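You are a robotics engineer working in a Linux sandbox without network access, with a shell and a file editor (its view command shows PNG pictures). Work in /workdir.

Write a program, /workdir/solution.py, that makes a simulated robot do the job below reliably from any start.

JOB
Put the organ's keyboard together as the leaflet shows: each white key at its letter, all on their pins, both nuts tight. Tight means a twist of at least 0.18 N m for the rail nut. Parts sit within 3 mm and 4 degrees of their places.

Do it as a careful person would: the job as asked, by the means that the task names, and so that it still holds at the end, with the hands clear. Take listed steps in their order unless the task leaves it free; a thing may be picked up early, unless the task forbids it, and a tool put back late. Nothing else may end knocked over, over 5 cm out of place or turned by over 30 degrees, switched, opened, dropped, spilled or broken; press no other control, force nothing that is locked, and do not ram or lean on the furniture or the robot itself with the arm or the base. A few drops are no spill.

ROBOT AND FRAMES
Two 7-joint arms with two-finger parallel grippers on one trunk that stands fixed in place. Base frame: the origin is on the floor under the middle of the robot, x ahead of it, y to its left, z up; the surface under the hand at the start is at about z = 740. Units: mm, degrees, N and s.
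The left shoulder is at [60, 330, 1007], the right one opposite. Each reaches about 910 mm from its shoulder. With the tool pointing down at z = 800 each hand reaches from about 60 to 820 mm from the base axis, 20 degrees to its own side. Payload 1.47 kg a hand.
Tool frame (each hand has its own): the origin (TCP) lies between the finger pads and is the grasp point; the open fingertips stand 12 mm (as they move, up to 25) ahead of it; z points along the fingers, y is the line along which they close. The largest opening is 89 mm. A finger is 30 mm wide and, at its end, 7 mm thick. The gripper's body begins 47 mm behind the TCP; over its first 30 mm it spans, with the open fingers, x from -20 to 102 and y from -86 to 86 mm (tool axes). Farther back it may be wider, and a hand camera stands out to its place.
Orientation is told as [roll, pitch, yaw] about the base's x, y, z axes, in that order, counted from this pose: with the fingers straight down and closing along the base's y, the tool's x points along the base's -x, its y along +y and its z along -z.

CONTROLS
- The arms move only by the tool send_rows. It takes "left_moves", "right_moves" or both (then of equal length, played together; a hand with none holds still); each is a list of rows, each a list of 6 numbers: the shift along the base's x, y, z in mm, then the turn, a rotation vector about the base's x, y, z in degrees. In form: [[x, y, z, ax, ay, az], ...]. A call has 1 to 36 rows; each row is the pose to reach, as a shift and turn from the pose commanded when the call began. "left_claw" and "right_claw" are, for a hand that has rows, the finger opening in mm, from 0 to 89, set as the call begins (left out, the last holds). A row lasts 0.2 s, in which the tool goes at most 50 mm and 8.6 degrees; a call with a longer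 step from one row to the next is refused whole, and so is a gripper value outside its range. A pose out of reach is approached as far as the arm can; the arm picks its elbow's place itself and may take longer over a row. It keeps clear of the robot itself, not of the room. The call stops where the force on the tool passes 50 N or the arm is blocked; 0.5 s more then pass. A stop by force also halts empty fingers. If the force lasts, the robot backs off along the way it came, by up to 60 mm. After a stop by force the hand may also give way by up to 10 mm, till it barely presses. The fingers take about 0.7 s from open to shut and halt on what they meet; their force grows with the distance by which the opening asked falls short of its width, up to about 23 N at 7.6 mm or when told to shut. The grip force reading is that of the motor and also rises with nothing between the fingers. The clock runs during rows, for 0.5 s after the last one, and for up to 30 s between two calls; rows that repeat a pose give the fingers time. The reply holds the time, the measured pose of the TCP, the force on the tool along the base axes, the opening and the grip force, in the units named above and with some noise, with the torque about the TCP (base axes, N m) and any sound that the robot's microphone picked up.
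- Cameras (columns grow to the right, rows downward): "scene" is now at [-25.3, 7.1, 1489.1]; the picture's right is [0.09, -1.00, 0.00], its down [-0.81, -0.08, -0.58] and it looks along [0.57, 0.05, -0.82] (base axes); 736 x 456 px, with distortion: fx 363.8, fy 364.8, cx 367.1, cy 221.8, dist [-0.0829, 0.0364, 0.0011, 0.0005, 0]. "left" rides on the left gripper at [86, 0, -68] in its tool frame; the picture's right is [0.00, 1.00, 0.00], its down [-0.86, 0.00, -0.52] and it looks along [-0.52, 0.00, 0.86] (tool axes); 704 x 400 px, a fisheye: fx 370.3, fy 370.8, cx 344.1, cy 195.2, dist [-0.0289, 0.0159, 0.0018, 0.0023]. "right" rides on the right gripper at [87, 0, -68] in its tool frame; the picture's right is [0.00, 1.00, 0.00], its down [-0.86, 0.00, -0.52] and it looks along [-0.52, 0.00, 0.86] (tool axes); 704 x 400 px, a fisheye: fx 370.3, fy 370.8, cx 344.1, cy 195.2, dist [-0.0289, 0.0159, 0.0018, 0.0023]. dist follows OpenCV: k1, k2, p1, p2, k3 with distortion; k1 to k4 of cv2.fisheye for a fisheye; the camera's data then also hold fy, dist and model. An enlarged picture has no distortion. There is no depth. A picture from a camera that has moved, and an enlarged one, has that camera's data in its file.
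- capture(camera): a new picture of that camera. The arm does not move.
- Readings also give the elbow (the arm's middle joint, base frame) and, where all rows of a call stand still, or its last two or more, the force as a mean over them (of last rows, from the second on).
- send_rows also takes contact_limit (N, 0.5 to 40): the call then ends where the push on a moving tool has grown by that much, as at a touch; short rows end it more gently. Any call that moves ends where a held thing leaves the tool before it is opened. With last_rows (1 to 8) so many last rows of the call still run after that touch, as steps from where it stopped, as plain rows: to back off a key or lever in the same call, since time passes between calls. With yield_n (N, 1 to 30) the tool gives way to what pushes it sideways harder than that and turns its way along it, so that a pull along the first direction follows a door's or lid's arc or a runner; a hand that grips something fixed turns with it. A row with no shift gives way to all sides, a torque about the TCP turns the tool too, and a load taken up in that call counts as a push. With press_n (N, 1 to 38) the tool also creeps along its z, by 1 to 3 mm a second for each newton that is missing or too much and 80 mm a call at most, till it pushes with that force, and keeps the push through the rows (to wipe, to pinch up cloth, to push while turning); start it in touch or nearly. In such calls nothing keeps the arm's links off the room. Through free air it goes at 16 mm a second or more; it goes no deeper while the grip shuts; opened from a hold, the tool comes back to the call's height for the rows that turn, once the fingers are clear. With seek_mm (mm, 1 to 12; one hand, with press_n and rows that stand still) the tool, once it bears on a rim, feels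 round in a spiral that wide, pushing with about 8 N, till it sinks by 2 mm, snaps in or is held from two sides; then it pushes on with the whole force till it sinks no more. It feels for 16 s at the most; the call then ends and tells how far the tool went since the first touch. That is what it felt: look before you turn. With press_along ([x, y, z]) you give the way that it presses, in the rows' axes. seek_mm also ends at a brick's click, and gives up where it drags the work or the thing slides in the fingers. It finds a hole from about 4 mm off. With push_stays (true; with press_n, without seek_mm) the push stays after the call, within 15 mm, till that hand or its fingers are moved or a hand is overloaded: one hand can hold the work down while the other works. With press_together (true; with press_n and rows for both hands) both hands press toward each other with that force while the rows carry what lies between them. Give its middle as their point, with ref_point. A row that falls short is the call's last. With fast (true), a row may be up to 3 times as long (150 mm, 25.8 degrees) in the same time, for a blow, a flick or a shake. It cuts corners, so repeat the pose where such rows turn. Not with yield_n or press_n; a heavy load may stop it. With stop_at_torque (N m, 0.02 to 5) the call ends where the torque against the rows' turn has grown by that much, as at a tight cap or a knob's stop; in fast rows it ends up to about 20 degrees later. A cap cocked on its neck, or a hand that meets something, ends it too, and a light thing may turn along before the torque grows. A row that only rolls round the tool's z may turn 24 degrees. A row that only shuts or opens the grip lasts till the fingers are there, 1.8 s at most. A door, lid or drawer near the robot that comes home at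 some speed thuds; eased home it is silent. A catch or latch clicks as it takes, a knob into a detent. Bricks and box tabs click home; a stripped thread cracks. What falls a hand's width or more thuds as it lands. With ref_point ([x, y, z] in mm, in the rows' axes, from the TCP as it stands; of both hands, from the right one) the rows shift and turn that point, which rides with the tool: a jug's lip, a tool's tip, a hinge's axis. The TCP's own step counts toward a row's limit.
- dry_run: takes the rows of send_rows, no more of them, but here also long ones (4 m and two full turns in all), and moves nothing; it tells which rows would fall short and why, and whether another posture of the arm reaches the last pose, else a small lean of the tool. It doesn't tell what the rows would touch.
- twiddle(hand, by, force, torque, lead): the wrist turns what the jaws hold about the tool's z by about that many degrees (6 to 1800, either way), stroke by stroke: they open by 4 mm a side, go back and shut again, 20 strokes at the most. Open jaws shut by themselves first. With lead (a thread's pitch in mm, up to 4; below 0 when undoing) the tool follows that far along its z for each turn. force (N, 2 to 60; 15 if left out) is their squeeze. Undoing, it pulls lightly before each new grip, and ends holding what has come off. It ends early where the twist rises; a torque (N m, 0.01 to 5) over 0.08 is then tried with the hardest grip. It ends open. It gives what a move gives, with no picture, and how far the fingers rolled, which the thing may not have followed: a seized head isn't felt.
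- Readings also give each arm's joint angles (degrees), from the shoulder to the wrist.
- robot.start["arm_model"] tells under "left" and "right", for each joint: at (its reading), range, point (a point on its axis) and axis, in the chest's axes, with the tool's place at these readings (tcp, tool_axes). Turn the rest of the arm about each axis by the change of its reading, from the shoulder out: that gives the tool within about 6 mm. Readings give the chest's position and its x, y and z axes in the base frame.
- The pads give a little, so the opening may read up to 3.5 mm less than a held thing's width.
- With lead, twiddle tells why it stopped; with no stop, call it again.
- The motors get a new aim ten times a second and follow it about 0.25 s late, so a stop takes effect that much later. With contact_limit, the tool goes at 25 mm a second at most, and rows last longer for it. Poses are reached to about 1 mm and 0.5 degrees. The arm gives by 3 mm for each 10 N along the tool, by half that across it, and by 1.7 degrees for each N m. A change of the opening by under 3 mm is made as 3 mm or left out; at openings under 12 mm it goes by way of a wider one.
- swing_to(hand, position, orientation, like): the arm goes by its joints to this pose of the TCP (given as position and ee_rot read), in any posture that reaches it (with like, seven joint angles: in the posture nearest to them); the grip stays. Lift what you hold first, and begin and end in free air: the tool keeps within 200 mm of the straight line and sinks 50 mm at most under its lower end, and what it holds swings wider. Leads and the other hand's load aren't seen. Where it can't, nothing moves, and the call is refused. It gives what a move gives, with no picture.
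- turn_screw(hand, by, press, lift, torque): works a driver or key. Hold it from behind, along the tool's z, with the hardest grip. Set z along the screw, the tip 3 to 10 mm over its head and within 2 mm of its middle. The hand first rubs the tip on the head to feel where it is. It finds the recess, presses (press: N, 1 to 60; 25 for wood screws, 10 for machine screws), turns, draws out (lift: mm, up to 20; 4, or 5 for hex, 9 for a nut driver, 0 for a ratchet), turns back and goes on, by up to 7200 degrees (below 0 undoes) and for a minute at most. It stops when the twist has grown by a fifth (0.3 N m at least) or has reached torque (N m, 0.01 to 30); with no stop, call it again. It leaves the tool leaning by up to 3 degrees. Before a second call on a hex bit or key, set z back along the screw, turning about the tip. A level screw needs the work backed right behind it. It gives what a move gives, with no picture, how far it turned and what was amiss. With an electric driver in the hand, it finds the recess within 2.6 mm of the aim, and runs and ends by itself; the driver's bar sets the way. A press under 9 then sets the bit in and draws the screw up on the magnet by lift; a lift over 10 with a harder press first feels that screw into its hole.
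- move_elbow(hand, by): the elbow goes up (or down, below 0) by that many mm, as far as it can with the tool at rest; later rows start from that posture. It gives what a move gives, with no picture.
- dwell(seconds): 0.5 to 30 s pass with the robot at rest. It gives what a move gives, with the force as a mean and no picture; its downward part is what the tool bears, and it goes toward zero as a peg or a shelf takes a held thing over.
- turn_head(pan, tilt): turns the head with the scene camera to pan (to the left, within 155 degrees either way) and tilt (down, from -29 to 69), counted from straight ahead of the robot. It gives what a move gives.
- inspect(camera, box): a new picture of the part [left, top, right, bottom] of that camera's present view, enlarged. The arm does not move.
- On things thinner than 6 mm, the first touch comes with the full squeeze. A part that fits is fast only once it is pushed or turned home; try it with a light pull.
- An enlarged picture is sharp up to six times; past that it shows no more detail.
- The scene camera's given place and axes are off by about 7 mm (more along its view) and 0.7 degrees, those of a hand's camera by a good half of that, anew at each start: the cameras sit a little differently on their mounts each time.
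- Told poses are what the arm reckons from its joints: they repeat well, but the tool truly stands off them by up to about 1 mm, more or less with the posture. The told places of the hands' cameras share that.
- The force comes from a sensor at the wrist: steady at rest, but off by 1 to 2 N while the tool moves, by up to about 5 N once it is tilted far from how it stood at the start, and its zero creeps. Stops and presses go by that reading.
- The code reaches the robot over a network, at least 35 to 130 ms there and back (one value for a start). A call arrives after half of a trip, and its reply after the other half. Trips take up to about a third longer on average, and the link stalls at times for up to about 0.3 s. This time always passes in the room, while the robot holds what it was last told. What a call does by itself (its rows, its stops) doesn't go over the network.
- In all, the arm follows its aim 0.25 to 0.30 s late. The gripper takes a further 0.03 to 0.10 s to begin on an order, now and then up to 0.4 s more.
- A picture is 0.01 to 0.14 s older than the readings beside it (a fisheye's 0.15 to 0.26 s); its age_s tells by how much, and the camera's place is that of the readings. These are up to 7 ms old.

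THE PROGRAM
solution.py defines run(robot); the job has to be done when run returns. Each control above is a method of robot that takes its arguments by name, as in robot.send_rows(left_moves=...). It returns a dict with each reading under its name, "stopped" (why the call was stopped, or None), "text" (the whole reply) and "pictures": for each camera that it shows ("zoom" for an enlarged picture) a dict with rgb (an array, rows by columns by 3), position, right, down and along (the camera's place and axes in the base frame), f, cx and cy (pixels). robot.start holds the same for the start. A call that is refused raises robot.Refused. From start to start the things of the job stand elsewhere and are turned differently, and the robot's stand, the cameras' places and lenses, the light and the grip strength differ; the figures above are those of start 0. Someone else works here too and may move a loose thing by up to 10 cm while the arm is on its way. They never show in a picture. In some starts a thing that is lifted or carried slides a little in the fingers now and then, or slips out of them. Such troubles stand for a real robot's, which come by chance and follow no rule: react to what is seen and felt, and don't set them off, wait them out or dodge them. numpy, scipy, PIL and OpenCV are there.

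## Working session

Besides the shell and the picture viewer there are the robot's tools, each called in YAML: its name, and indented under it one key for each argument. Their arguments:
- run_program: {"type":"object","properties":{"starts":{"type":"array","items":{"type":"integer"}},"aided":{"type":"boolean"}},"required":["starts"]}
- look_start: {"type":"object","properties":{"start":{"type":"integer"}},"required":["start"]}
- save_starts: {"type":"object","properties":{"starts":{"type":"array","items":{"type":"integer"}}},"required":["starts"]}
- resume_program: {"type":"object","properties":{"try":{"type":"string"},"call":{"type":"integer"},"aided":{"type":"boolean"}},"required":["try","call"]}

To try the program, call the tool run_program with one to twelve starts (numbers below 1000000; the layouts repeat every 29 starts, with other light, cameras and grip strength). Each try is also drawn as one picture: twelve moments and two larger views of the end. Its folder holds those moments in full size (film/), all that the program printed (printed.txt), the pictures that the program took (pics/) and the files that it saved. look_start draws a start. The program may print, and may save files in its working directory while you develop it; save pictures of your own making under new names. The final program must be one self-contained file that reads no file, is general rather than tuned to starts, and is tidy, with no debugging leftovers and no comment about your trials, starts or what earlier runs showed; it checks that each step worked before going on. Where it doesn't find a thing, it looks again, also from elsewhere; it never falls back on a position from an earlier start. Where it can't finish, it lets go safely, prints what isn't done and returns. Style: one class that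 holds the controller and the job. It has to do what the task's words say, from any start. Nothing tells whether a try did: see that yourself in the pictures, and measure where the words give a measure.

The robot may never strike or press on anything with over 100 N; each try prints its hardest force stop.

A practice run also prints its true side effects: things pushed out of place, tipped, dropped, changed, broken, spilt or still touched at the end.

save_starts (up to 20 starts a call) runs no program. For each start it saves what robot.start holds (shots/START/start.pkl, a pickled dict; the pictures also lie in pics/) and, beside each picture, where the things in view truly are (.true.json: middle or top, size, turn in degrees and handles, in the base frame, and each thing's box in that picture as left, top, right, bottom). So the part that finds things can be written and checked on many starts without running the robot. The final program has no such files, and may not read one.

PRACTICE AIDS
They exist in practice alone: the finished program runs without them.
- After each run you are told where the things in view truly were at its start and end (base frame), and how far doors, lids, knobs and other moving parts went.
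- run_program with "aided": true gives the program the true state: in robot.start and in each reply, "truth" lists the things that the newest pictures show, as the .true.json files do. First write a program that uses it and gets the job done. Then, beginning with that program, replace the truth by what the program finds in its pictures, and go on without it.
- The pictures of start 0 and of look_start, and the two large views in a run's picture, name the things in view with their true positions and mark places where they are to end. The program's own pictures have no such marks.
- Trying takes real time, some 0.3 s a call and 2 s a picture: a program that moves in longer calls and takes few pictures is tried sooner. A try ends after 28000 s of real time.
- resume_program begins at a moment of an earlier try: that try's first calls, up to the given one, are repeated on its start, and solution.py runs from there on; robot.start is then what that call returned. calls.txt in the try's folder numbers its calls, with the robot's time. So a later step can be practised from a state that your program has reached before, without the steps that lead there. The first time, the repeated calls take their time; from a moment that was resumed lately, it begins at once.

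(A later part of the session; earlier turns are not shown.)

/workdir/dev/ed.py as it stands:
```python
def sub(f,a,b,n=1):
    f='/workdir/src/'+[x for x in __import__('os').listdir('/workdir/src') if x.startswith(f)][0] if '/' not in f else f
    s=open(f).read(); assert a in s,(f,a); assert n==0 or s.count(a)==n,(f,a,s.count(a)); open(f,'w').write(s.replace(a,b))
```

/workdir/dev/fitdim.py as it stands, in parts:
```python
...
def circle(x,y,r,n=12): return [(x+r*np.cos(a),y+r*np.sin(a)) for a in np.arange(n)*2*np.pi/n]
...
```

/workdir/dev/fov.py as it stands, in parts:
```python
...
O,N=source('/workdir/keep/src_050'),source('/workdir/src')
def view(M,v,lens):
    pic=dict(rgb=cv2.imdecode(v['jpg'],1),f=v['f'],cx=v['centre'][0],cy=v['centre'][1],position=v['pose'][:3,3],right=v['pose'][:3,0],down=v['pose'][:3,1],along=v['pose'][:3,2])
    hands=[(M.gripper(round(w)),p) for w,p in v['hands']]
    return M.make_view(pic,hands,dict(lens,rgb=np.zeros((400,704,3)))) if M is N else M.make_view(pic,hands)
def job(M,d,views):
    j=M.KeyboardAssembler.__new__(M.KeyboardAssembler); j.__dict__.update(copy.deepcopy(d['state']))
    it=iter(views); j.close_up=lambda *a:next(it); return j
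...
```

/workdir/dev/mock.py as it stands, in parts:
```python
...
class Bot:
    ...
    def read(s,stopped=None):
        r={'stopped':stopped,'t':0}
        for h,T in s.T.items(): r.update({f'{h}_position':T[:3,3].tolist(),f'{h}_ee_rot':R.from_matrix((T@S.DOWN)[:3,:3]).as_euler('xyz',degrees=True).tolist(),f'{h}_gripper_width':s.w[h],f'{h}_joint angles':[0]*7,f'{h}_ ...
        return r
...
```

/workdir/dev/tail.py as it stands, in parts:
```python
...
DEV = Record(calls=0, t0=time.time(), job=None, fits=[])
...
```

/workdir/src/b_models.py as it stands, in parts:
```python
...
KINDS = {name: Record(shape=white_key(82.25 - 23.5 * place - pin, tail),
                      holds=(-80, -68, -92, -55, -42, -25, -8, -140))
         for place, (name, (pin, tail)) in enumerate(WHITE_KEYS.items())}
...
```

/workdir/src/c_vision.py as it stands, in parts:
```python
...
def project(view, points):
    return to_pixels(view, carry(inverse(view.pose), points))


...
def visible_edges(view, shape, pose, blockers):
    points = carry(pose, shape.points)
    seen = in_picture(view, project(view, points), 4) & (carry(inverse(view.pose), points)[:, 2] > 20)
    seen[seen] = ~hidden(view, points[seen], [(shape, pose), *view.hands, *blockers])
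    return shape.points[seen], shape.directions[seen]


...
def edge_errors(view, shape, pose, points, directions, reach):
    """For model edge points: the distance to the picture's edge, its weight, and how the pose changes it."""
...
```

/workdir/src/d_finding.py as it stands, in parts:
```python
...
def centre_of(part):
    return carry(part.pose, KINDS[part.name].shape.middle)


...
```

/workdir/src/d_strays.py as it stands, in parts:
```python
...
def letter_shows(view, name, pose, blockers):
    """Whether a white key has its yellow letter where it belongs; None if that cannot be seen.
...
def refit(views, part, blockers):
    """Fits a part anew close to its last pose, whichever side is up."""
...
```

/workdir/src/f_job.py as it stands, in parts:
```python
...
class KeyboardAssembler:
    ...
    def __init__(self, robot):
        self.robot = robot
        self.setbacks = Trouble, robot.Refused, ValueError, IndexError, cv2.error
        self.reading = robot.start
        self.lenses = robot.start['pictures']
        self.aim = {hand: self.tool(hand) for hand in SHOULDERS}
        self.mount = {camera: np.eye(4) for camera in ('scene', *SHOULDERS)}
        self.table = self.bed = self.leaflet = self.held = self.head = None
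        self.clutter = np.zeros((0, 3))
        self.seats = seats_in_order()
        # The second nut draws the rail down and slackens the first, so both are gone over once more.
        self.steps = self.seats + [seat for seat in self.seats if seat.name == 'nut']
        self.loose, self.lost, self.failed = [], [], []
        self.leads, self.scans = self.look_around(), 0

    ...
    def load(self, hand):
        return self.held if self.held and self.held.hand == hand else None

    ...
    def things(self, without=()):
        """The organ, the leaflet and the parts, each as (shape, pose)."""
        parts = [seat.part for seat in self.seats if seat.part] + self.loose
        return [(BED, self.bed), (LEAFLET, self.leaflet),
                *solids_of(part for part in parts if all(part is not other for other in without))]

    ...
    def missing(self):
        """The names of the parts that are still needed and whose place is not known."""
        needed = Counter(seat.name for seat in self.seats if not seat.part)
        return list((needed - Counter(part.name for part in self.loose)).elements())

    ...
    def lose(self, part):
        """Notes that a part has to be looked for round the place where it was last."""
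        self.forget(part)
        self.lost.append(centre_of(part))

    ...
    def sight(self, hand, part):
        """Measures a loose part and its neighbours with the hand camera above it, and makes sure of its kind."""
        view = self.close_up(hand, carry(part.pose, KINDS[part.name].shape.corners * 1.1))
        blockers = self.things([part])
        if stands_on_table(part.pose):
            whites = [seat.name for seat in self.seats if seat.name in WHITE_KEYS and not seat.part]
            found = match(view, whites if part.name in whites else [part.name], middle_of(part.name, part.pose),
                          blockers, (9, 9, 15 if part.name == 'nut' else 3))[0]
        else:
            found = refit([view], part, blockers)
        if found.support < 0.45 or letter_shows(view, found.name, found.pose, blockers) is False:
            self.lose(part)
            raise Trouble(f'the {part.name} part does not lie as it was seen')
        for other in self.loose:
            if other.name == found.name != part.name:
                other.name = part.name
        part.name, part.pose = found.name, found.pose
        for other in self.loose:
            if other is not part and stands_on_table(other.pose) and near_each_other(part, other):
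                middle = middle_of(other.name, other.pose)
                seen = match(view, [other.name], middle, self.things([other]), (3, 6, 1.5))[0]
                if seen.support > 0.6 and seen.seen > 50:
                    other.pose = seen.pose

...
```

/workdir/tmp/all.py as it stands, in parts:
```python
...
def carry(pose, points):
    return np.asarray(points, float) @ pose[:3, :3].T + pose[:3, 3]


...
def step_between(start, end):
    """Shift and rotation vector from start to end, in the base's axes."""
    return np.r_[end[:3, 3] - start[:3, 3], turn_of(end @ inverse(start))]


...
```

```bash
cd /workdir; sed -n 451,890p src/f_job.py
```

```text
        """The hands and grips that get a part with this side up to its seat, or else nearer to upright."""
        if side:
            return turnings(name, side)
        seat = next(seat for seat in self.seats if seat.name == name and not seat.part)
        room, ways = self.room(self.loose), []
        for hand, grip in itertools.product(SHOULDERS, grips_for(name, 0)):
            options = []
            for pose, roll in itertools.product(seat.poses if abs(grip.pitch) <= 25 and grip.cost <= 38 else (),
                                                seat.rolls):
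                pose = rolled(pose, roll, KINDS[name].shape.middle)
                height = self.release_height(seat, hand, grip.pose, grip.width, self.bed @ pose, room, 10)
                if height is not None:
                    cost = height + roll ** 2 + 12 * grip.blind + self.strain(hand, self.bed @ pose @ grip.pose)
                    options.append(Record(hand=hand, grip=grip, pose=pose, cost=cost))
            ways += sorted(options, key=lambda way: way.cost)[:1]
        return sorted(ways, key=lambda way: way.cost + way.grip.cost)

    def direct_plan(self, part, ways, room):
        """The cheapest way to take a part by one of the ways that get it on, or None."""
        best = None
        for way in ways:
            if best and way.cost + way.grip.cost >= best.cost:
                break
            for spin in spins_for(part.name, way.grip.side):
                if plan := self.approach(way.hand, part, way.grip, room, spin):
                    plan.cost, plan.seat_pose = plan.cost + way.cost, way.pose
                    best = plan if best is None or plan.cost < best.cost else best
        return best

    def fetch_plan(self, part, side, room, others):
        """The cheapest way to take a part at all; a skew grip turns a bar on the table as the fingers close."""
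        shape, best = KINDS[part.name].shape, None
        skews = () if part.name == 'nut' or lies_on_something(part) else (15, -15, 30, -30, 45, -45)
        turns = *spins_for(part.name, side, 10), *skews
        for grip, turn, hand in itertools.product(grips_for(part.name, side), turns, SHOULDERS):
            swept = np.linspace(0, turn, abs(turn) // 5 + 1)[1:] if skews else ()
            if best and grip.cost + 5 * len(swept) >= best.cost:
                continue
            plan, pivot = self.approach(hand, part, grip, room, turn), side_frame(part.name, side) @ flat(grip.hold)
            if plan and (best is None or plan.cost < best.cost) and all(
                    gap(shape, raised(part.pose @ pivot @ flat(yaw=yaw) @ inverse(pivot), 3), others) > 2
                    for yaw in swept):
                best = plan
        return best

    def plan(self, parts, hands=tuple(SHOULDERS)):
        """The best way to take one of the parts, or None. The hands named are preferred."""
        room, ways = self.room(), functools.lru_cache(self.ways)
        choices = [(part, side) for part in parts for side in sides_up(part)]
        plans = []
        for (part, side), hand in itertools.product(choices, SHOULDERS):
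            if plan := self.direct_plan(part, [way for way in ways(part.name, side) if way.hand == hand], room):
                plan.cost += 30 * (hand not in hands) + 30 * bool(side)
                plans.append(plan)
        if all(plan.cost > 110 for plan in plans):
            for part, side in choices:
                if plan := self.fetch_plan(part, side, room, self.room([part])):
                    plan.cost += 110
                    plans.append(plan)
        return min(plans, key=lambda plan: plan.cost, default=None)

    def resting_place(self, side):
        """A free place for the held part with this side up, if possible one from which it gets on; or None.

        The pose is as far above the table as the fingers need.
        """
        held, room = self.held, self.room()
        fingers, tool = gripper(round(held.width + 12)), lying(held.name, side) @ held.grip
        drop = max(0, 1 - carry(tool, fingers.corners)[:, 2].min())
        if drop > 7:
            return None
        ways, options = self.ways(held.name, side), []
        for place in free_places(held.name, side, np.array([470, SHOULDERS[held.hand][1] / 3]), room):
            tool = raised(place, drop) @ held.grip
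            if (reaches(held.hand, raised(tool, LOOK_HEIGHT)) and self.strain(held.hand, tool) == 0
                    and gap(fingers, raised(tool, 5), room) > 4):
                plan = self.direct_plan(Record(name=held.name, pose=place), ways, room)
                options.append((plan.cost - ways[0].cost - ways[0].grip.cost if plan else 999, raised(place, drop)))
                if options[-1][0] < 12 or len(options) > 60:
                    break
        return min(options, key=lambda option: option[0])[1] if options else None

    def fingertip_plan(self, spots, spins, room):
        """The hand and tool pose that put the closed fingers' lowest edge on a spot, if possible near the first."""
        plans = []
        for spot, hand, pitch, spin in itertools.product(spots, SHOULDERS, PITCHES, spins):
            edge = (7.5 if spin % 180 else 15) * np.sign(pitch)
            tool = spot @ frame(turn=(0, pitch, 0)) @ DOWN @ flat(edge, 0, -tips_ahead(0), spin)
            if reaches(hand, tool) and reaches(hand, raised(tool, 35)):
                cost = abs(pitch) + sum(apart(self.aim[hand], tool)) / 10 + self.strain(hand, tool)
                plans.append(Record(hand=hand, tool=tool, cost=cost + 20 * np.sqrt(apart(spots[0], spot)[0])))
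        for plan in sorted(plans, key=lambda each: each.cost):
            if gap(gripper(0), raised(plan.tool, 4), room) > 1.5:
                return plan
        raise Trouble('no fingertip can get there')

    def drag_plan(self, part):
        """A fingertip's pose on a part, and the shift that frees the part or at least takes it into the open."""
        shape, others = KINDS[part.name].shape, self.room([part])
        top, neighbours = top_side(shape, part.pose), KDTree(others.points[:, :2])
        points = carry(part.pose, shape.middle + shape.size * np.r_[np.zeros((1, 3)), np.eye(3), -np.eye(3)] / 4)
        spots = [flat(x, y, top[np.hypot(*(top[:, :2] - (x, y)).T) < 15, 2].max(), yaw)
                 for x, y in dict.fromkeys(map(tuple, points[:, :2].round())) for yaw in range(0, 180, 15)]
        plan = self.fingertip_plan(spots, (0, 90, 180, 270), self.room())
        homeward = unit(((450, 0, 0) - centre_of(part)) * (1, 1, 0))

        def merit(shift):
            gaps = [min(gap(shape, shifted(part.pose, u * shift + (0, 0, 3)), others),
                        gap(gripper(0), shifted(plan.tool, u * shift), others)) for u in span(0.1, 1, 0.1)]
            moved = Record(name=part.name, pose=shifted(part.pose, shift))
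            freed = min(gaps) > 0 and self.fetch_plan(moved, sides_up(part)[0], others, others) is not None
            openness = np.minimum(neighbours.query((top + shift)[:, :2])[0] / 60, 1).mean()
            detour = np.linalg.norm(shift) - shift @ homeward
            return np.minimum(gaps, 3).mean() + 3 * freed + 3 * openness - detour / 400

        shifts = [carry(flat(yaw=yaw), (length, 0, 0)) for length in (45, 100, 160) for yaw in range(0, 360, 15)]
        plan.shift = max((each for each in shifts if reaches(plan.hand, shifted(plan.tool, each), 2)),
                         key=merit, default=10 * homeward)
        return plan

    # ---- handling one part

    def grasp(self, hand, name, grip, tool):
        """Feels its way to a tool pose and closes the fingers on a part."""
        opening = self.width(hand)
        if self.feel(hand, tool, 5) > 3:
            self.failed.append((hand, tool))
            raise Trouble(f'a finger landed on something by the {name} part')
        width = self.set_fingers(hand, 0)
        if abs(width - grip.width) > 2.2:
            self.failed.append((hand, tool))
            self.set_fingers(hand, opening)
            raise Trouble(f'the fingers closed to {width} mm, not on the {name} part')
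        self.held = Record(name=name, hand=hand, grip=grip.pose, side=grip.side, width=width, measured=False)

    def pick_up(self, parts):
        """Takes one of the parts and lifts it clear; returns the plan it followed."""
        plan, looked = self.plan(parts), []
        while plan and plan.hand not in looked:
            looked.append(plan.hand)
            parts, name = [plan.part], plan.part.name
            self.travel(plan.hand, drawn_back(plan.tool, LOOK_HEIGHT), LOOK_OPENING)
            self.sight(plan.hand, plan.part)
            if plan.part.name != name:
                raise Trouble(f'the key taken for {name} is {plan.part.name}')
            plan = self.plan(parts, [plan.hand])
        if plan is None:
            try:
                self.drag(parts[0])
            finally:
                self.lose(parts[0])
            raise Trouble(f'no hand could get round the {parts[0].name} part')
        self.travel(plan.hand, drawn_back(plan.tool, 40), plan.opening)
        self.forget(plan.part)
        try:
            self.grasp(plan.hand, plan.part.name, plan.grip, plan.tool)
        except Trouble:
            self.lose(plan.part)
            raise
        self.send(plan.hand, glide(plan.hand, self.aim[plan.hand], drawn_back(plan.tool, 42), 10))
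        self.measure_held()
        return plan

    def drag(self, part):
        """Draws a part that the fingers cannot get round into the open, with a fingertip on its top."""
        plan = self.drag_plan(part)
        self.travel(plan.hand, raised(plan.tool, 30), 0)
        self.feel(plan.hand, raised(plan.tool, -6), 3)
        start = self.aim[plan.hand]
        way = glide(plan.hand, start, shifted(start, plan.shift), max(3, np.linalg.norm(plan.shift) / 35))
        self.send(plan.hand, way, press_n=5, press_along=[0, 0, -1])

    def hand_over(self, grip):
        """The other hand takes the held bar with a grip on its next side."""
        name, giver, taker = self.held.name, self.held.hand, OTHER[self.held.hand]
        shape, room = KINDS[name].shape, self.room()
        turned = frame(turn=(-45 if taker == 'left' else 45, 0, 0)) @ flat(yaw=180) @ DOWN @ inverse(grip.pose)
        places = [shifted(turned, (x, y, TABLE + z) - carry(turned, shape.middle))
                  for z in (85, 110, 150) for x in (480, 440) for y in (0, 50, -50)]
        place = min(places, key=lambda each: sum(
            self.strain(hand, each @ pose) + 10 * max(0, 15 - gap(gripper(50), each @ pose, room))
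            for hand, pose in ((giver, self.held.grip), (taker, grip.pose))) + 10 * max(0, 15 - gap(shape, each, room)))
        self.travel(giver, place @ self.held.grip)
        self.measure_held()
        if (grip := taking_over(giver, name, self.held.grip)) is None:
            return
        tool, back = self.held_pose() @ grip.pose, frame((0, 0, -75))
        self.travel(taker, tool @ back, grip.width + 14)
        try:
            self.straight(taker, tool @ frame((0, 0, -35)), stride=15)
            self.grasp(taker, name, grip, tool)
            self.set_fingers(giver, self.width(giver) + 14)
        finally:
            empty = giver if self.load(taker) else taker
            self.straight(empty, self.aim[empty] @ back, stride=15)
        self.measure_held()

    def let_go(self, rise):
        """Opens the fingers a little and draws them up; returns the part as it was left."""
        hand, part = self.held.hand, self.unhold()
        self.set_fingers(hand, self.width(hand) + 4.5)
        self.send(hand, glide(hand, self.aim[hand], raised(self.aim[hand], rise), 12))
        return part

    def put_down(self):
        """Lays the held part on a free spot of the table, as nearly upright as the grip allows."""
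        side, place = next(((side, place) for side in (0, 1, 3, 2) if (place := self.resting_place(side)) is not None),
                           (None, None))
        if place is None:
            raise Trouble(f'there is no room to put the {self.held.name} part down')
        held = self.held
        self.travel(held.hand, raised(place, 42) @ held.grip)
        if held.measured:
            self.measure_held()
            self.travel(held.hand, raised(place, 42) @ held.grip)
        left = self.feel(held.hand, raised(place, -1.5) @ held.grip, 2.5)
        if left > 7 and held.measured:
            footprint = carry(place, KINDS[held.name].shape.skin[:, :3])[:, :2]
            self.clutter = np.r_[self.clutter, ring(footprint, TABLE + left)]
            raise Trouble(f'something lies where the {held.name} part was to be put down')
        part = self.let_go(45)
        if held.measured and side == held.side == 0:
            part.pose = flat(*part.pose[:2, 3], TABLE, yaw_of(part.pose))
            self.loose.append(part)
        else:
            self.lose(part)

    # ---- seating a part

    def line_up(self, seat, pose):
        """Holds the part above its seat; returns the organ's pose as seen from there, and the height to let go at."""
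        held, hover = self.held, self.bed @ raised(pose, seat.entry + 14)
        for _ in range(3):
            self.travel(held.hand, hover @ held.grip)
            bed = self.bed_in(self.close_up(held.hand, carry(self.bed, BED.corners)))
            self.measure_held(bed)
            height = self.release_height(seat, held.hand, held.grip, held.width, self.bed @ pose, self.room(), 0)
            if height is not None and abs(misplaced(held.name, self.held_pose(), hover)).max() < 4:
                return bed, height
            if height is None:
                break
        raise Trouble(f'the {held.name} part has slid too far in the fingers')

    def slide_on(self, place, entry, height):
        """Lets the held part down over its pins or studs; a first touch is only the rim of a hole."""
        self.settle(raised(place, entry))
        target, left = raised(self.aim[self.held.hand], height - entry), np.inf
        for limit in (3, 6, 6, 6):
            before, left = left, self.feel(self.held.hand, target, limit)
            if left < 1.5 or left > before - 1:
                break

    def slot_in(self, place, height):
        """Works the strip into its slots: one end first, then along to that slot's back, then the other end."""
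        hand, grip = self.held.hand, self.held.grip
        sign = -1 if grip[0, 3] > 0 else 1
        first_end = np.array([110 * sign, 0, 0])

        def pose(inward, across, up, tilt, swing):
            return nudged(place, np.array([-sign * inward, across, up, 0, sign * tilt, swing]), first_end)

        wiggle, low = np.sin(np.arange(25) * np.pi / 4), max(height, 15)
        poses = [pose(4, 1.3 * wave, up, 3, 0) for wave, up in zip(wiggle, np.linspace(25, low, 25))]
        poses += [pose(inward, 0, low, 3, 0) for inward in np.linspace(4, -1.2, 6)]
        poses += [pose(-1.2, 0, low, tilt, 0.34 * wave) for wave, tilt in zip(wiggle, np.linspace(3, 0, 25))]
        self.settle(raised(poses[0], 3))
        self.send(hand, [each @ grip for each in poses + [pose(0, 0, height, 0, 0)] * 2], contact_limit=20)

    def put_on(self, seat, pose):
        """Lets the held part down on its seat, and lets go once it is seen to be well on its way."""
        hand, name = self.held.hand, self.held.name
        for nudge in ((0, 0), (-1, 0.6), (1, -0.6), (-1, -0.6), (1, 0.6)):
            bed, height = self.line_up(seat, pose)
            if name == 'strip':
                self.slot_in(bed @ pose @ flat(*nudge), height)
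            else:
                self.slide_on(bed @ pose @ seat.bias @ flat(*nudge), seat.entry, height)
            self.measure_held(bed)
            if misplaced(name, self.held_pose(), bed @ pose)[:, 2].max() < seat.engaged:
                seat.part = Record(name=name, pose=self.bed @ flat(*pose[:3, 3], yaw_of(pose)))
                self.let_go(45)
                return
            self.straight(hand, raised(self.aim[hand], 25), stride=8)
        raise Trouble(f'the {seat.label} does not slide down')

    def height_at(self, spot):
        """Feels with a fingertip how far above a spot the surface is; a part that hangs is helped down gently."""
        plan = self.fingertip_plan([spot], (0, 180), self.room())
        self.travel(plan.hand, raised(plan.tool, 30), 0)
        for limit in (3, 7):
            self.feel(plan.hand, raised(plan.tool, -6), limit)
            if (height := self.tool(plan.hand)[2, 3] - plan.tool[2, 3]) < 2.5:
                break
        self.straight(plan.hand, raised(plan.tool, 30), stride=15)
        return height

    def check_seated(self, seat):
        if any(abs(self.height_at(self.bed @ probe)) > 2.8 for probe in seat.probes):
            self.lose(seat.part)
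            raise Trouble(f'the {seat.label} does not sit right')

    # ---- the nuts

    def stroke_plan(self, nut):
        """The hand, grip and sweep for turning a nut in strokes; the tool leans if the stud is far off."""
        room, best = self.room([nut]), None
        for sweep, grip, spin, hand in itertools.product((120, 90, 60), grips_for('nut', 0), spins_for('nut', 0),
                                                         SHOULDERS):
            cost, start = grip.cost + (120 - sweep) / 3, flat(yaw=spin) @ grip.pose
            if best and cost >= best.cost or abs(grip.pitch) > 25:
                continue
            tools = [nut.pose @ threaded(turn) @ start for turn in span(0, sweep, 15)]
            twists = [twist_of(hand, tool) for tool in tools]
            cost += max(self.strain(hand, tool) for tool in tools) + abs(np.mean(twists)) / 50
            if (np.ptp(twists) < 180 and (best is None or cost < best.cost) and reaches(hand, raised(tools[0], 46))
                    and all(reaches(hand, tool) and gap(gripper(NUT_OPENING), tool, room) > 0.5 for tool in tools)):
                best = Record(nut=nut, hand=hand, grip=start, width=grip.width, sweep=sweep, cost=cost)
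        if best is None:
            raise Trouble('no hand can turn the nut')
        return best

    def stroke(self, plan, place, pace, twist=None):
        """Turns a nut by pace degrees a row and goes back open; tells whether it resisted with the twist given."""
        hand, sweep = plan.hand, min(plan.sweep, 36 * pace)
        idle = self.twist(hand)
        if abs(self.set_fingers(hand, 0) - plan.width) > 3:
            self.set_fingers(hand, NUT_OPENING)
            self.lose(plan.nut)
            raise Trouble('the fingers do not close on the nut')
        limit = {'stop_at_torque': max(0.04, twist + idle - self.twist(hand))} if twist else {}
        stopped = self.send(hand, [place @ threaded(turn) @ plan.grip for turn in span(0, sweep, pace)[1:]], **limit)
        turned = np.clip(-yaw_of(self.aim[hand] @ inverse(place @ plan.grip)), 1, sweep)
        self.set_fingers(hand, NUT_OPENING)
        self.move(hand, [place @ threaded(turn) @ plan.grip for turn in span(0, turned, 8)[-2::-1]])
        return 'torque' in (stopped or '')

    def tighten(self, nut):
        """Runs a nut down in strokes until it holds more than the twist wanted.

        The arm springs back from a quick stop and may undo the nut again. So the fingers then turn on
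        till they ride over the knurl, and only a slow stroke counts as the proof.
        """
        nut.pose = raised(nut.pose, TABLE + RAIL_TOP - nut.pose[2, 3])
        plan = self.stroke_plan(nut)
        hand = plan.hand
        self.travel(hand, raised(nut.pose @ plan.grip, 46), NUT_OPENING)
        place = self.bed_in(self.close_up(hand, carry(self.bed, BED.corners))) @ inverse(self.bed) @ nut.pose
        if self.feel(hand, place @ plan.grip, 5) > 3:
            self.failed.append((hand, place @ plan.grip))
            raise Trouble('a finger landed on something by the nut')
        for _ in range(10 * 360 // plan.sweep):
            if self.stroke(plan, place, 6, self.TIGHT):
                for _ in range(0, 240, plan.sweep):
                    self.stroke(plan, place, 6)
                if self.stroke(plan, place, 1.5, self.TIGHT):
                    self.rise(hand, 130)
                    return
        self.lose(nut)
        raise Trouble('the nut does not get tight')

    # ---- the job

    def recover(self):
        """Backs off from whatever went wrong, lays down what is held, and finds what is lost."""
        if self.held or self.lost:
            for hand in SHOULDERS:
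                self.rise(hand, 115)
        if self.held:
            self.put_down()
        for hand in {hand for hand, _ in self.failed}:
            self.park(hand)
        self.account_for_parts()

    def bring_part(self, seat):
        """Gets a part onto a seat, or a step nearer to it. Parts that lie on others or on the organ go first."""
        parts = [part for part in self.loose if part.name == seat.name]
        leeway = 2.5, 2.5, 7 if seat.name == 'nut' else 2.5
        for part, pose in itertools.product(parts, seat.poses):
            if (abs(misplaced(seat.name, part.pose, self.bed @ pose)) < leeway).all():
                self.forget(part)
                seat.part = Record(name=seat.name, pose=self.bed @ pose)
                return
        parts = [part for part in self.loose if lies_on_something(part)] or parts
        if not parts:
            raise Trouble(f'no {seat.name} part is in sight')
        plan = self.pick_up(parts)
        if plan.seat_pose is not None and plan.part.name == seat.name:
            self.put_on(seat, plan.seat_pose)
            return
        held = self.held
        if held.side and held.name != 'nut' and (grip := taking_over(held.hand, held.name, held.grip)):
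            self.hand_over(grip)
        self.put_down()

    def complete(self, seat):
        self.failed = []
        if not self.missing() or seat.name in self.missing():
            self.leads = self.look_around()
        for _ in range(self.ATTEMPTS):
            try:
                self.recover()
                if not seat.part:
                    self.bring_part(seat)
                if seat.part:
                    self.tighten(seat.part) if seat.name == 'nut' else self.check_seated(seat)
                    return
            except self.setbacks as trouble:
                print(f'{seat.label}: {trouble}')
        raise Trouble(f'the {seat.label} could not be fitted')

    def withdraw(self):
        """Sets down whatever is still held, right where it is, and takes the hands away."""
        if self.held:
            hand = self.held.hand
            with contextlib.suppress(*self.setbacks):
                self.feel(hand, raised(self.aim[hand], TABLE + 10 - self.aim[hand][2, 3]), 2.5)
        if self.held:
            self.let_go(45)
        for hand in SHOULDERS:
            with contextlib.suppress(*self.setbacks):
                self.park(hand)

    def run(self):
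        try:
            self.get_bearings()
            while self.steps:
                self.complete(self.steps[0])
                del self.steps[0]
        except self.setbacks as trouble:
            print(f'Giving up: {trouble}. Not done: {", ".join(dict.fromkeys(seat.label for seat in self.steps))}.')
        with contextlib.suppress(*self.setbacks):
            self.withdraw()


def run(robot):
    KeyboardAssembler(robot).run()
```

```bash
cd /workdir; cat dev/tail.py; cat dev/fov.py; cat dev/build.py; grep -n "" runs/053_start117/printed.txt | tail -70 | cut -c1-220
```

```text
# ======== development harness ========
import pickle, time, base64, zlib, traceback
np.set_printoptions(precision=1, suppress=True, linewidth=200)
DEV = Record(calls=0, t0=time.time(), job=None, fits=[])
_fit = fit
def fit(views, shape, pose, blockers, *a, **k):
    r = _fit(views, shape, pose, blockers, *a, **k)
    if len(views) <= 2 and getattr(views[0], 'tag', None): DEV.fits.append((views[-1], shape, Record(**vars(r)), blockers))
    return r
def _name(shape):
    return 'bed' if shape is BED else next((n for n, k in KINDS.items() if k.shape is shape), '?')
def _flush():
    if not DEV.fits: return
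    view = DEV.fits[0][0]; best = {}
    for v, s, r, b in DEV.fits:
        k = tuple((carry(r.pose, s.middle)[:2] // 30).tolist())
        if k not in best or r.support > best[k][1].support: best[k] = (s, r, b)
    print('   fit', view.tag, ' '.join(f'{_name(s)}:{r.support:.2f}' for v, s, r, b in DEV.fits))
    im = np.ascontiguousarray((255 * (view.rgb / 255) ** .75).astype(np.uint8)[..., ::-1])
    for k, (s, r, b) in best.items():
        for u in project(view, carry(r.pose, visible_edges(view, s, r.pose, b)[0])): cv2.circle(im, (int(u[0] + .5), int(u[1] + .5)), 1, (255, 255, 0) if s is BED else (0, 255, 0), -1)
    cv2.imwrite(f'fit_{view.tag}.jpg', im, [cv2.IMWRITE_JPEG_QUALITY, 88]); DEV.fits = []
class Spy:
    def __init__(s, robot): s.r = robot; s.start = robot.start; s.Refused = robot.Refused
    def __getattr__(s, name):
        def call(**k):
            _flush(); DEV.calls += 1
            r = getattr(s.r, name)(**k)
            if r.get('stopped') and 'as much as was asked' not in r['stopped'] and 'torque' not in r['stopped']: print('   STOP', DEV.calls, r['t'], r['stopped'][:90], r['left_position'], r['right_position'])
            if name in ('move_elbow', 'swing_to'): print('   ', name, DEV.calls, k['hand'], _j(DEV.job, k['hand']), '->', np.round(r[k['hand'] + '_joint angles']).astype(int).tolist())
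            for line in r.get('text', '').split('\n'):
                if any(w in line for w in ('thud', 'crack', 'click', 'hear')): print('   HEARD', DEV.calls, line[:120])
            return r
        return call
def _wrap(name, show):
    old = getattr(KeyboardAssembler, name)
    def new(self, *a, **k):
        DEV.before = self.held and self.held.grip
        r = old(self, *a, **k)
        text = show(self, r, *a, **k)
        if text is not None: print(f'[{DEV.calls} t={self.reading["t"]:.0f} real={time.time() - DEV.t0:.0f}] {name}: {text}')
        return r
    setattr(KeyboardAssembler, name, new)
def _light(self):
    s = {k: v for k, v in self.__dict__.items() if k not in ('robot', 'leads', 'setbacks')}
    s['reading'] = {k: v for k, v in s['reading'].items() if k not in ('pictures', 'truth', 'arm_model')}
    s['lenses'] = {c: {k: v for k, v in p.items() if k != 'rgb'} for c, p in s['lenses'].items()}
    return s
def _small(view): return dict(jpg=cv2.imencode('.png', view.rgb.astype(np.uint8))[1], f=view.f, centre=view.centre, pose=view.pose, hands=[(2 * s.solids[0][:, 1].min(), p) for s, p in view.hands])
def _tag(self, view, hand, points):
    view.tag = f'{DEV.calls:04d}'; pickle.dump(dict(state=_light(self), hand=hand, views=[_small(view)]), open(f'view_{view.tag}.pkl', 'wb'))
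def _keep(kind):
    def keep(self, views, *a):
        DEV.views = views = views if isinstance(views, list) else [views]
        pickle.dump(dict(state=_light(self), args=a, views=[_small(v) for v in views]), open(f'{kind}_{DEV.calls:04d}.pkl', 'wb'))
    return keep
def _j(self, h): return np.round(self.reading[h + '_joint angles']).astype(int).tolist()
def _p(p): return f'{p.name}{centre_of(p).round().astype(int).tolist()}' + ('' if stands_on_table(p.pose) else f'up{p.pose[2, :3]}') + f'{getattr(p, "support", 0):.2f}'
def _scanned(self, r, centre):
    ims = []
    for view in DEV.views[:2]:
        im = np.ascontiguousarray((255 * (view.rgb / 255) ** .65).astype(np.uint8)[..., ::-1])
        for p in self.loose:
            s = KINDS[p.name].shape
            for u in project(view, carry(p.pose, visible_edges(view, s, p.pose, self.things([p]))[0])): im[int(u[1] + .5), int(u[0] + .5)] = (0, 255, 0)
        ims.append(im[60:620])
    cv2.imwrite(f'scan_{DEV.calls:04d}.jpg', np.hstack(ims), [cv2.IMWRITE_JPEG_QUALITY, 92])
    new = [p for p in self.loose if not hasattr(p, 'old')]
    for p in new: p.old = 1
    return f'SCAN {centre[:2].round()} found ' + ' '.join(_p(p) for p in new if hasattr(p, 'support')) + f' missing {self.missing()}'
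def _bearings(s, r):
    for p in s.loose: p.old = 1
    return ' '.join(_p(p) for p in s.loose) + f' clutter {len(s.clutter)} missing {s.missing()}'
def _side(self, view, bed):
    view.tag = f'{DEV.calls:04d}'; pickle.dump(dict(state=_light(self), bed=bed, views=[_small(view)]), open(f'side_{view.tag}.pkl', 'wb'))
_wrap('side_view', _side); _wrap('close_up', _tag); _wrap('look_down_on', _keep('scan')); _wrap('overview', _keep('survey')); _wrap('scan', _scanned); _wrap('get_bearings', _bearings)
_wrap('calibrate', lambda s, r, h: f'{h} bed {r} mount {s.mount[h][:3, 3]} {turn_of(s.mount[h])}')
_wrap('pick_up', lambda s, p, *a: f'{p.part.name} {p.hand} side {p.grip.side} hold {p.grip.hold} pitch {p.grip.pitch} open {p.opening} twist {twist_of(p.hand, p.tool):.0f} direct {p.seat_pose is not None} dw {s.held.width - p.grip.width:.1f} {_j(s, p.hand)}')
_wrap('measure_held', lambda s, r, *a: f'{step_between(inverse(DEV.before), inverse(s.held.grip))}')
_wrap('settle', lambda s, r, place: f'{misplaced(s.held.name, s.held_pose(), place).ravel()}')
_wrap('feel', lambda s, r, h, t, l: f'left {r:.1f} F {s.reading[h + "_force"]} stop {bool(s.reading["stopped"])}' if s.held or s.reading['stopped'] else None)
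_wrap('bed_in', lambda s, r, *a: f'{step_between(s.bed, r)}')
_wrap('height_at', lambda s, r, *a: f'{r:.1f}')
_old_send = KeyboardAssembler.send
def _send(self, hand, poses, opening=None, **o):
    before, m = self.aim[hand], self.twist(hand); r = _old_send(self, hand, poses, opening, **o)
    if 'stop_at_torque' in o: DEV.turned = -yaw_of(self.tool(hand) @ inverse(before)); DEV.tq = f'shut {m} limit {o["stop_at_torque"]:.2f} end {self.twist(hand)}'
    return r
KeyboardAssembler.send = _send
_wrap('stroke', lambda s, r, p, place, pace, t=None: f'{DEV.tq} RESIST {"p" if pace < 6 else ""}{DEV.turned:.0f}{"" if r else "!NO"} of {p.sweep}' if r or pace < 6 else None)
_wrap('hand_over', lambda s, r, g: f'HANDED to {s.held.hand} side {s.held.side} hold {g.hold} {_j(s, "left")} {_j(s, "right")}')
_wrap('put_down', lambda s, r: f'PUT {_p(s.loose[-1]) if not s.lost else s.lost[-1]}')
_wrap('drag', lambda s, r, p: f'DRAG {_p(p)}')
_wrap('let_go', lambda s, r, *a: next((f'{misplaced(r.name, r.pose, x.part.pose).ravel()}' for x in s.steps[:1] if x.part), None))
_old_recover = KeyboardAssembler.recover
def _recover(self):
    pickle.dump(_light(self), open(f'state_{DEV.calls:04d}.pkl', 'wb')); print(f'--- {self.steps[0].label if self.steps else None} (call {DEV.calls})')
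    return _old_recover(self)
KeyboardAssembler.recover = _recover
def run(robot):
    import builtins; log = open('log.txt', 'w', buffering=1); global print
    print = lambda *a: builtins.print(*a, file=log)
    spy = Spy(robot)
    if RESUME is None: job = KeyboardAssembler(spy)
    else:
        job = KeyboardAssembler.__new__(KeyboardAssembler); job.__dict__.update(pickle.loads(zlib.decompress(base64.b64decode(RESUME)))); job.robot = spy; job.setbacks = Trouble, robot.Refused, ValueError, IndexError, cv2.error
        if not hasattr(job, 'steps'):
            job.steps = [s for s in job.seats if not s.done] + job.seats[-2:]
            for s, n in zip(job.seats, seats_in_order()): s.rolls, s.probes = n.rolls, n.probes
        DEV.calls = RESUME_CALL; job.get_bearings = lambda: None; job.leads = job.look_around()
        globals()['_light'] = (lambda f: lambda s: {k: v for k, v in f(s).items() if k != 'get_bearings'})(_light)
    DEV.job = job
    try: (EXTRA or type(job).run)(job)
    except Exception: print(traceback.format_exc(limit=-4)); builtins.print(traceback.format_exc(limit=-1))
    finally: _flush(); print('END', DEV.calls, f'real={time.time() - DEV.t0:.0f}')
EXTRA = None
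"old code on whole squares against new code on the frame only, on recorded views"
import sys,pickle,glob,types,copy,re,numpy as np,cv2
np.set_printoptions(precision=1,suppress=True,linewidth=200)
def source(d):
    m=types.ModuleType('S'); exec(compile(''.join(open(f).read() for f in sorted(glob.glob(d+'/*.py'))),d,'exec'),m.__dict__); return m
O,N=source('/workdir/keep/src_050'),source('/workdir/src')
def view(M,v,lens):
    pic=dict(rgb=cv2.imdecode(v['jpg'],1),f=v['f'],cx=v['centre'][0],cy=v['centre'][1],position=v['pose'][:3,3],right=v['pose'][:3,0],down=v['pose'][:3,1],along=v['pose'][:3,2])
    hands=[(M.gripper(round(w)),p) for w,p in v['hands']]
    return M.make_view(pic,hands,dict(lens,rgb=np.zeros((400,704,3)))) if M is N else M.make_view(pic,hands)
def job(M,d,views):
    j=M.KeyboardAssembler.__new__(M.KeyboardAssembler); j.__dict__.update(copy.deepcopy(d['state']))
    it=iter(views); j.close_up=lambda *a:next(it); return j
def records(run):
    fs=sorted(glob.glob(f'{run}/view_*.pkl')); skip=False
    for k,f in enumerate(fs):
        if skip: skip=False; continue
        d=pickle.load(open(f,'rb')); st=d['state']; raw=d['views']
        if int(run.split('runs/')[1][:3])<52 and st['held'] and st['held'].name in O.PLAIN_BARS: raw=raw+pickle.load(open(fs[k+1],'rb'))['views']; skip=True
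        yield f,d,raw
"build.py final | dev [RUN CALL] [extra.py]"
import sys,glob,base64,zlib
src=''.join(open(f).read() for f in sorted(glob.glob('/workdir/src/*.py')))
if sys.argv[1]=='dev':
    a=[x for x in sys.argv[2:] if not x.endswith('.py')]
    src+=open('/workdir/dev/tail.py').read()
    if a: src+=f"RESUME={base64.b64encode(zlib.compress(open(f'/workdir/runs/{a[0]}/state_{int(a[1]):04d}.pkl','rb').read()))!r}\nRESUME_CALL={int(a[1])}\n"
    else: src+='RESUME=None\n'
    for x in sys.argv[2:]:
        if x.endswith('.py'): src+=open(x).read()
open('/workdir/solution.py','w').write(src); compile(src,'solution.py','exec')
```

View /workdir/runs/053_start117/fit_0675.jpg

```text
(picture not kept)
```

View /workdir/runs/053_start117/scan_0673.jpg

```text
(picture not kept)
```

```bash
cd /workdir; tail -75 runs/053_start117/log.txt | cut -c1-200 | grep -v swing_to | head -60
cat > dev/nutside.py <<'E'
import sys; sys.path.insert(0,'/workdir/dev')
from fov import *
for c in ['0675','0686','0697','0741','0792']:
    d=pickle.load(open(f'/workdir/runs/053_start117/view_{c}.pkl','rb')); st=d['state']
    v=view(N,d['views'][0],st['lenses'][d['hand']]); j=job(N,d,[v])
    part=[p for p in j.loose if p.name=='nut'][0]; sh=N.KINDS['nut'].shape
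    f=N.refit([v],part,j.things([part])); print(c,f.support,f.seen,N.step_between(part.pose,f.pose))
    pts,dirs=N.visible_edges(v,sh,f.pose,[])
    dist,w,_=N.edge_errors(v,sh,f.pose,pts,dirs,2)
    key=np.c_[np.hypot(*pts[:,:2].T).round(),pts[:,2].round()]
    for k in np.unique(key,axis=0):
        m=(key==k).all(1); print('   ',k,m.sum(),'sup %.2f'%np.mean(w[m]*np.exp(-(dist[m]/.9)**2)),'w %.2f'%w[m].mean())
    if c=='0675':
        u=N.project(v,N.carry(f.pose,pts)); c0=u.mean(0).astype(int); im=cv2.resize(v.rgb[c0[1]-50:c0[1]+50,c0[0]-60:c0[0]+60].astype(np.uint8)[...,::-1],None,fx=6,fy=6,interpolation=cv2.INTER_CUBIC); im2=im.copy()
        for p,s in zip((u-c0+(60,50)+.5)*6,w*np.exp(-(dist/.9)**2)): cv2.circle(im2,(int(p[0]),int(p[1])),2,(0,int(255*s),int(255*(1-s))),-1)
        cv2.imwrite('/workdir/tmp/nutside.png',np.hstack([im,im2]))
E
python3 dev/nutside.py
```

```text
[629 t=1284 real=1720] put_down: PUT nut[461, -121, 748]0.00
--- right nut (call 629)
    move_elbow 630 right [93, 57, -61, 101, 10, 77, 119] -> [66, 38, -26, 100, -19, 79, 140]
   fit 0632 nut:0.67
[637 t=1296 real=1735] measure_held: [ 0.5 -0.  -0.   0.  -0.3  0.1]
[637 t=1296 real=1735] pick_up: nut right side 0 hold 0 pitch 8 open 34 twist 128 direct True dw -0.1 [54, 14, -24, 127, -1, 45, 128]
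   fit 0637 ?:0.81
    move_elbow 638 right [54, 14, -24, 127, -1, 45, 128] -> [54, 14, -24, 127, -1, 45, 128]
   STOP 639 1300.7 stopped in row 12 (right hand): the held thing left the tool; the commanded pose is now th [260.1, 330.3, 1237.3] [611.7, -87.0, 857.7]
right nut: the nut part slipped out of the fingers
--- right nut (call 640)
[648 t=1309 real=1801] scan: SCAN [612. -87.] found nut[602, -316, 748]up[ 0.  0. -1.]0.65 missing []
   fit 0650 nut:0.72 nut:0.74
[655 t=1352 real=1835] measure_held: [ 1.2 -0.1 -1.3  0.   2.  -0.1]
[655 t=1352 real=1835] pick_up: nut right side 2 hold 0 pitch 55 open 34 twist 116 direct False dw -0.1 [50, 54, -40, 87, -18, 74, 124]
   fit 0655 ?:0.52 ?:0.60 ?:0.66 ?:0.72 ?:0.69
    move_elbow 656 right [50, 54, -40, 87, -18, 74, 124] -> [27, 47, -8, 85, -40, 83, 137]
[659 t=1365 real=1856] measure_held: [-1.  -0.   0.7  0.   0.6 -0. ]
   fit 0659 ?:0.57 ?:0.56 ?:0.66 ?:0.60 ?:0.59
[662 t=1372 real=1866] feel: left 0.9 F [1.1, 0.7, 0.6] stop False
[664 t=1375 real=1869] put_down: PUT [ 460.2 -120.2  755.6]
--- right nut (call 664)
[673 t=1386 real=1904] scan: SCAN [ 460. -120.] found nut[463, -122, 753]up[ 1. -0.  0.]0.65 missing []
right nut: the nut part does not lie as it was seen
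--- right nut (call 675)
   fit 0675 nut:0.41 nut:0.41
[684 t=1426 real=1960] scan: SCAN [ 463. -122.] found nut[463, -122, 753]up[ 1. -0.  0.]0.64 missing []
right nut: the nut part does not lie as it was seen
--- right nut (call 686)
   fit 0686 nut:0.40 nut:0.43
[695 t=1465 real=2021] scan: SCAN [ 463. -122.] found nut[463, -122, 755]up[1. 0. 0.]0.61 missing []
right nut: the nut part does not lie as it was seen
--- right nut (call 697)
   fit 0697 nut:0.35 nut:0.35
[706 t=1508 real=2090] scan: SCAN [ 463. -122.] found nut[463, -122, 754]up[ 1. -0.  0.]0.64 missing []
right nut: the nut part does not lie as it was seen
--- right nut (call 708)
   fit 0708 nut:0.36 nut:0.36
[717 t=1556 real=2157] scan: SCAN [ 463. -122.] found nut[463, -122, 755]up[ 1. -0.  0.]0.61 missing []
right nut: the nut part does not lie as it was seen
--- right nut (call 719)
   fit 0719 nut:0.32 nut:0.33
[728 t=1598 real=2220] scan: SCAN [ 463. -122.] found nut[463, -122, 754]up[ 1. -0.  0.]0.62 missing []
right nut: the nut part does not lie as it was seen
--- right nut (call 730)
   fit 0730 nut:0.27 nut:0.30
[739 t=1642 real=2281] scan: SCAN [ 463. -122.] found nut[463, -122, 754]up[ 1. -0.  0.]0.65 missing []
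right nut: the nut part does not lie as it was seen
--- right nut (call 741)
   fit 0741 nut:0.31 nut:0.33
    move_elbow 743 right [30, 55, -23, 62, 28, 119, -171] -> [25, 54, -13, 63, 23, 117, -167]
[751 t=1682 real=2340] scan: SCAN [ 463. -122.] found nut[463, -122, 754]up[ 1. -0.  0.]0.61 missing []
    move_elbow 752 right [39, -28, -21, 157, -14, 19, 2] -> [39, -28, -21, 157, -14, 19, 2]
right nut: the nut part does not lie as it was seen
--- right nut (call 754)
   fit 0754 nut:0.43 nut:0.44
    move_elbow 756 right [30, 55, -22, 62, 28, 119, -171] -> [25, 54, -13, 63, 23, 117, -168]
[764 t=1722 real=2400] scan: SCAN [ 463. -122.] found nut[463, -122, 753]up[ 1. -0.  0.]0.61 missing []
    move_elbow 765 right [42, -24, -22, 152, -13, 20, 3] -> [42, -24, -22, 152, -13, 20, 3]
right nut: the nut part does not lie as it was seen
0675 0.4121226235590515 115 [ 0.4 -1.1 -0.8 -0.   0.4  0.2]
    [ 3. 16.] 24 sup 0.40 w 0.74
    [7. 0.] 20 sup 0.33 w 0.77
    [12.  5.] 23 sup 0.52 w 0.72
    [12. 16.] 48 sup 0.39 w 0.58
0686 0.4339170589976861 115 [ 0.5 -0.9 -0.6 -0.   0.4 -0. ]
    [ 3. 16.] 24 sup 0.32 w 0.71
    [7. 0.] 20 sup 0.34 w 0.82
    [12.  5.] 23 sup 0.62 w 0.75
    [12. 16.] 48 sup 0.37 w 0.61
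0697 0.35428244123707336 115 [ 0.6  2.9 -1.1  0.   0.9 -0.7]
    [ 3. 16.] 24 sup 0.30 w 1.00
    [7. 0.] 21 sup 0.11 w 0.61
    [12.  5.] 22 sup 0.45 w 0.62
    [12. 16.] 48 sup 0.43 w 0.65
0741 0.3300217272521938 115 [ 0.3 -1.8 -1.1 -0.   0.9  0.3]
    [ 3. 16.] 24 sup 0.25 w 1.00
    [7. 0.] 20 sup 0.24 w 0.60
    [12.  5.] 23 sup 0.36 w 0.62
    [12. 16.] 48 sup 0.35 w 0.56
0792 0.4155268630803467 116 [ 0.4 -0.6 -1.   0.   0.6  0.1]
    [ 3. 16.] 24 sup 0.31 w 0.83
    [7. 0.] 21 sup 0.23 w 0.84
    [12.  5.] 23 sup 0.57 w 0.71
    [12. 16.] 48 sup 0.44 w 0.73
```

View /workdir/tmp/nutside.png

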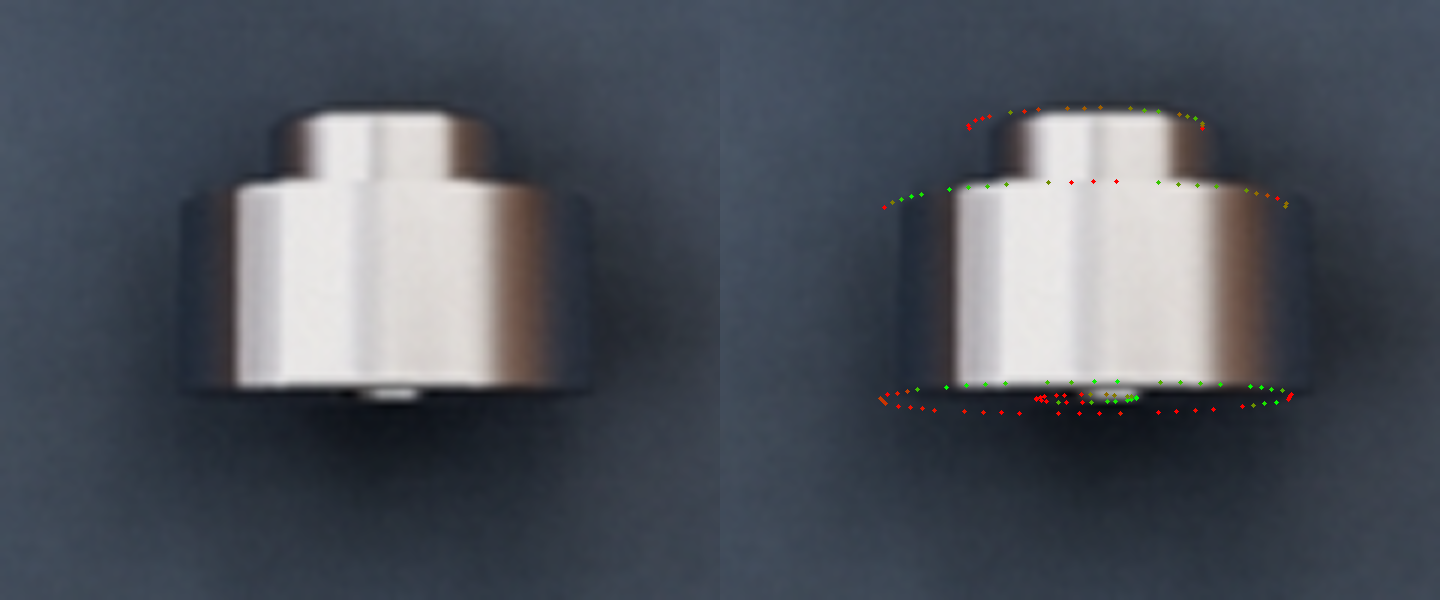

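```bash
cd /workdir; grep -l "side 1\|side 3" runs/0[3-5]*/log.txt | wc -l; grep -h -B3 "pick_up: nut .* side [13]" runs/0[3-5]*/log.txt | grep -v "measure_held\|move_elbow\|swing_to\|^--$" | cut -c1-150 | tail -70; grep -c "does not lie as it was seen" runs/0[45]*/log.txt runs/0[45]*/printed.txt | grep -v ":0"
```

```text
13
[798 t=1731 real=2374] scan: SCAN [664.  50.] found nut[462, -121, 753]up[ 1. -0.  0.]0.71 missing []
   fit 0800 nut:0.53 nut:0.53
[805 t=1772 real=2408] pick_up: nut left side 1 hold 0 pitch 55 open 34 twist -86 direct False dw 0.2 [77, 30, -18, 116, -84, 38, 135]
[676 t=1442 real=1344] scan: SCAN [ 462. -122.] found nut[462, -119, 752]up[1. 0. 0.]0.59 missing []
   fit 0678 nut:0.62 nut:0.62
[683 t=1477 real=1366] pick_up: nut right side 1 hold 0 pitch 55 open 34 twist -154 direct False dw -0.1 [12, 59, 11, 62, 9, 112, -158]
   fit 0499 nut:0.48 nut:0.51
[504 t=987 real=1370] pick_up: nut left side 1 hold 0 pitch 55 open 34 twist 76 direct False dw -0.0 [30, 24, 8, 123, 100, 33, -138]
runs/049_start20/log.txt:2
runs/053_start117/log.txt:11
runs/053_start33/log.txt:1
runs/050_start117/printed.txt:4
runs/050_start55/printed.txt:1
```

```bash
cd /workdir/dev; python3 - <<'E'
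from ed import sub
sub('f_','''        """Measures a loose part and its neighbours with the hand camera above it, and makes sure of its kind."""
''','''        """Measures a loose part and its neighbours with the hand camera above it, and makes sure of its kind.

        A part that shows only faintly, as a shiny nut on its side does, is trusted once it has been found there again.
        """
''')
sub('f_','''        if found.support < 0.45 or letter_shows(view, found.name, found.pose, blockers) is False:
            self.lose(part)
''','''        if 0.2 < found.support < 0.45 and any(np.linalg.norm(centre_of(part) - spot) < 5 for spot in self.doubted):
            return
        if found.support < 0.45 or letter_shows(view, found.name, found.pose, blockers) is False:
            self.doubted.append(centre_of(part))
            self.lose(part)
''')
sub('f_','''        self.loose, self.lost, self.failed = [], [], []
''','''        self.loose, self.lost, self.failed, self.doubted = [], [], [], []
''')
sub('f_','''        self.failed = []
        if not self.missing()''','''        self.failed, self.doubted = [], []
        if not self.missing()''')
s=open('tail.py').read()
s=s.replace("        DEV.calls = RESUME_CALL;","        job.lenses = {c: dict(p, rgb=np.zeros((456, 736, 3) if c == 'scene' else (400, 704, 3))) for c, p in job.lenses.items()}\n        DEV.calls = RESUME_CALL;")
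open('tail.py','w').write(s)
E
cd /workdir; awk 'length>120{print FILENAME": "FNR}' src/*.py; python3 dev/build.py dev 053_start117 664; sed -n 660,668p runs/053_start117/calls.txt | cut -c1-140
```

```text
660 1366.8 s send_rows
661 1371.3 s send_rows
662 1372.4 s dwell
663 1373.5 s send_rows
664 1374.9 s send_rows
665 1376.1 s send_rows
666 1381.4 s send_rows
667 1381.5 s inspect
668 1383.0 s send_rows
```

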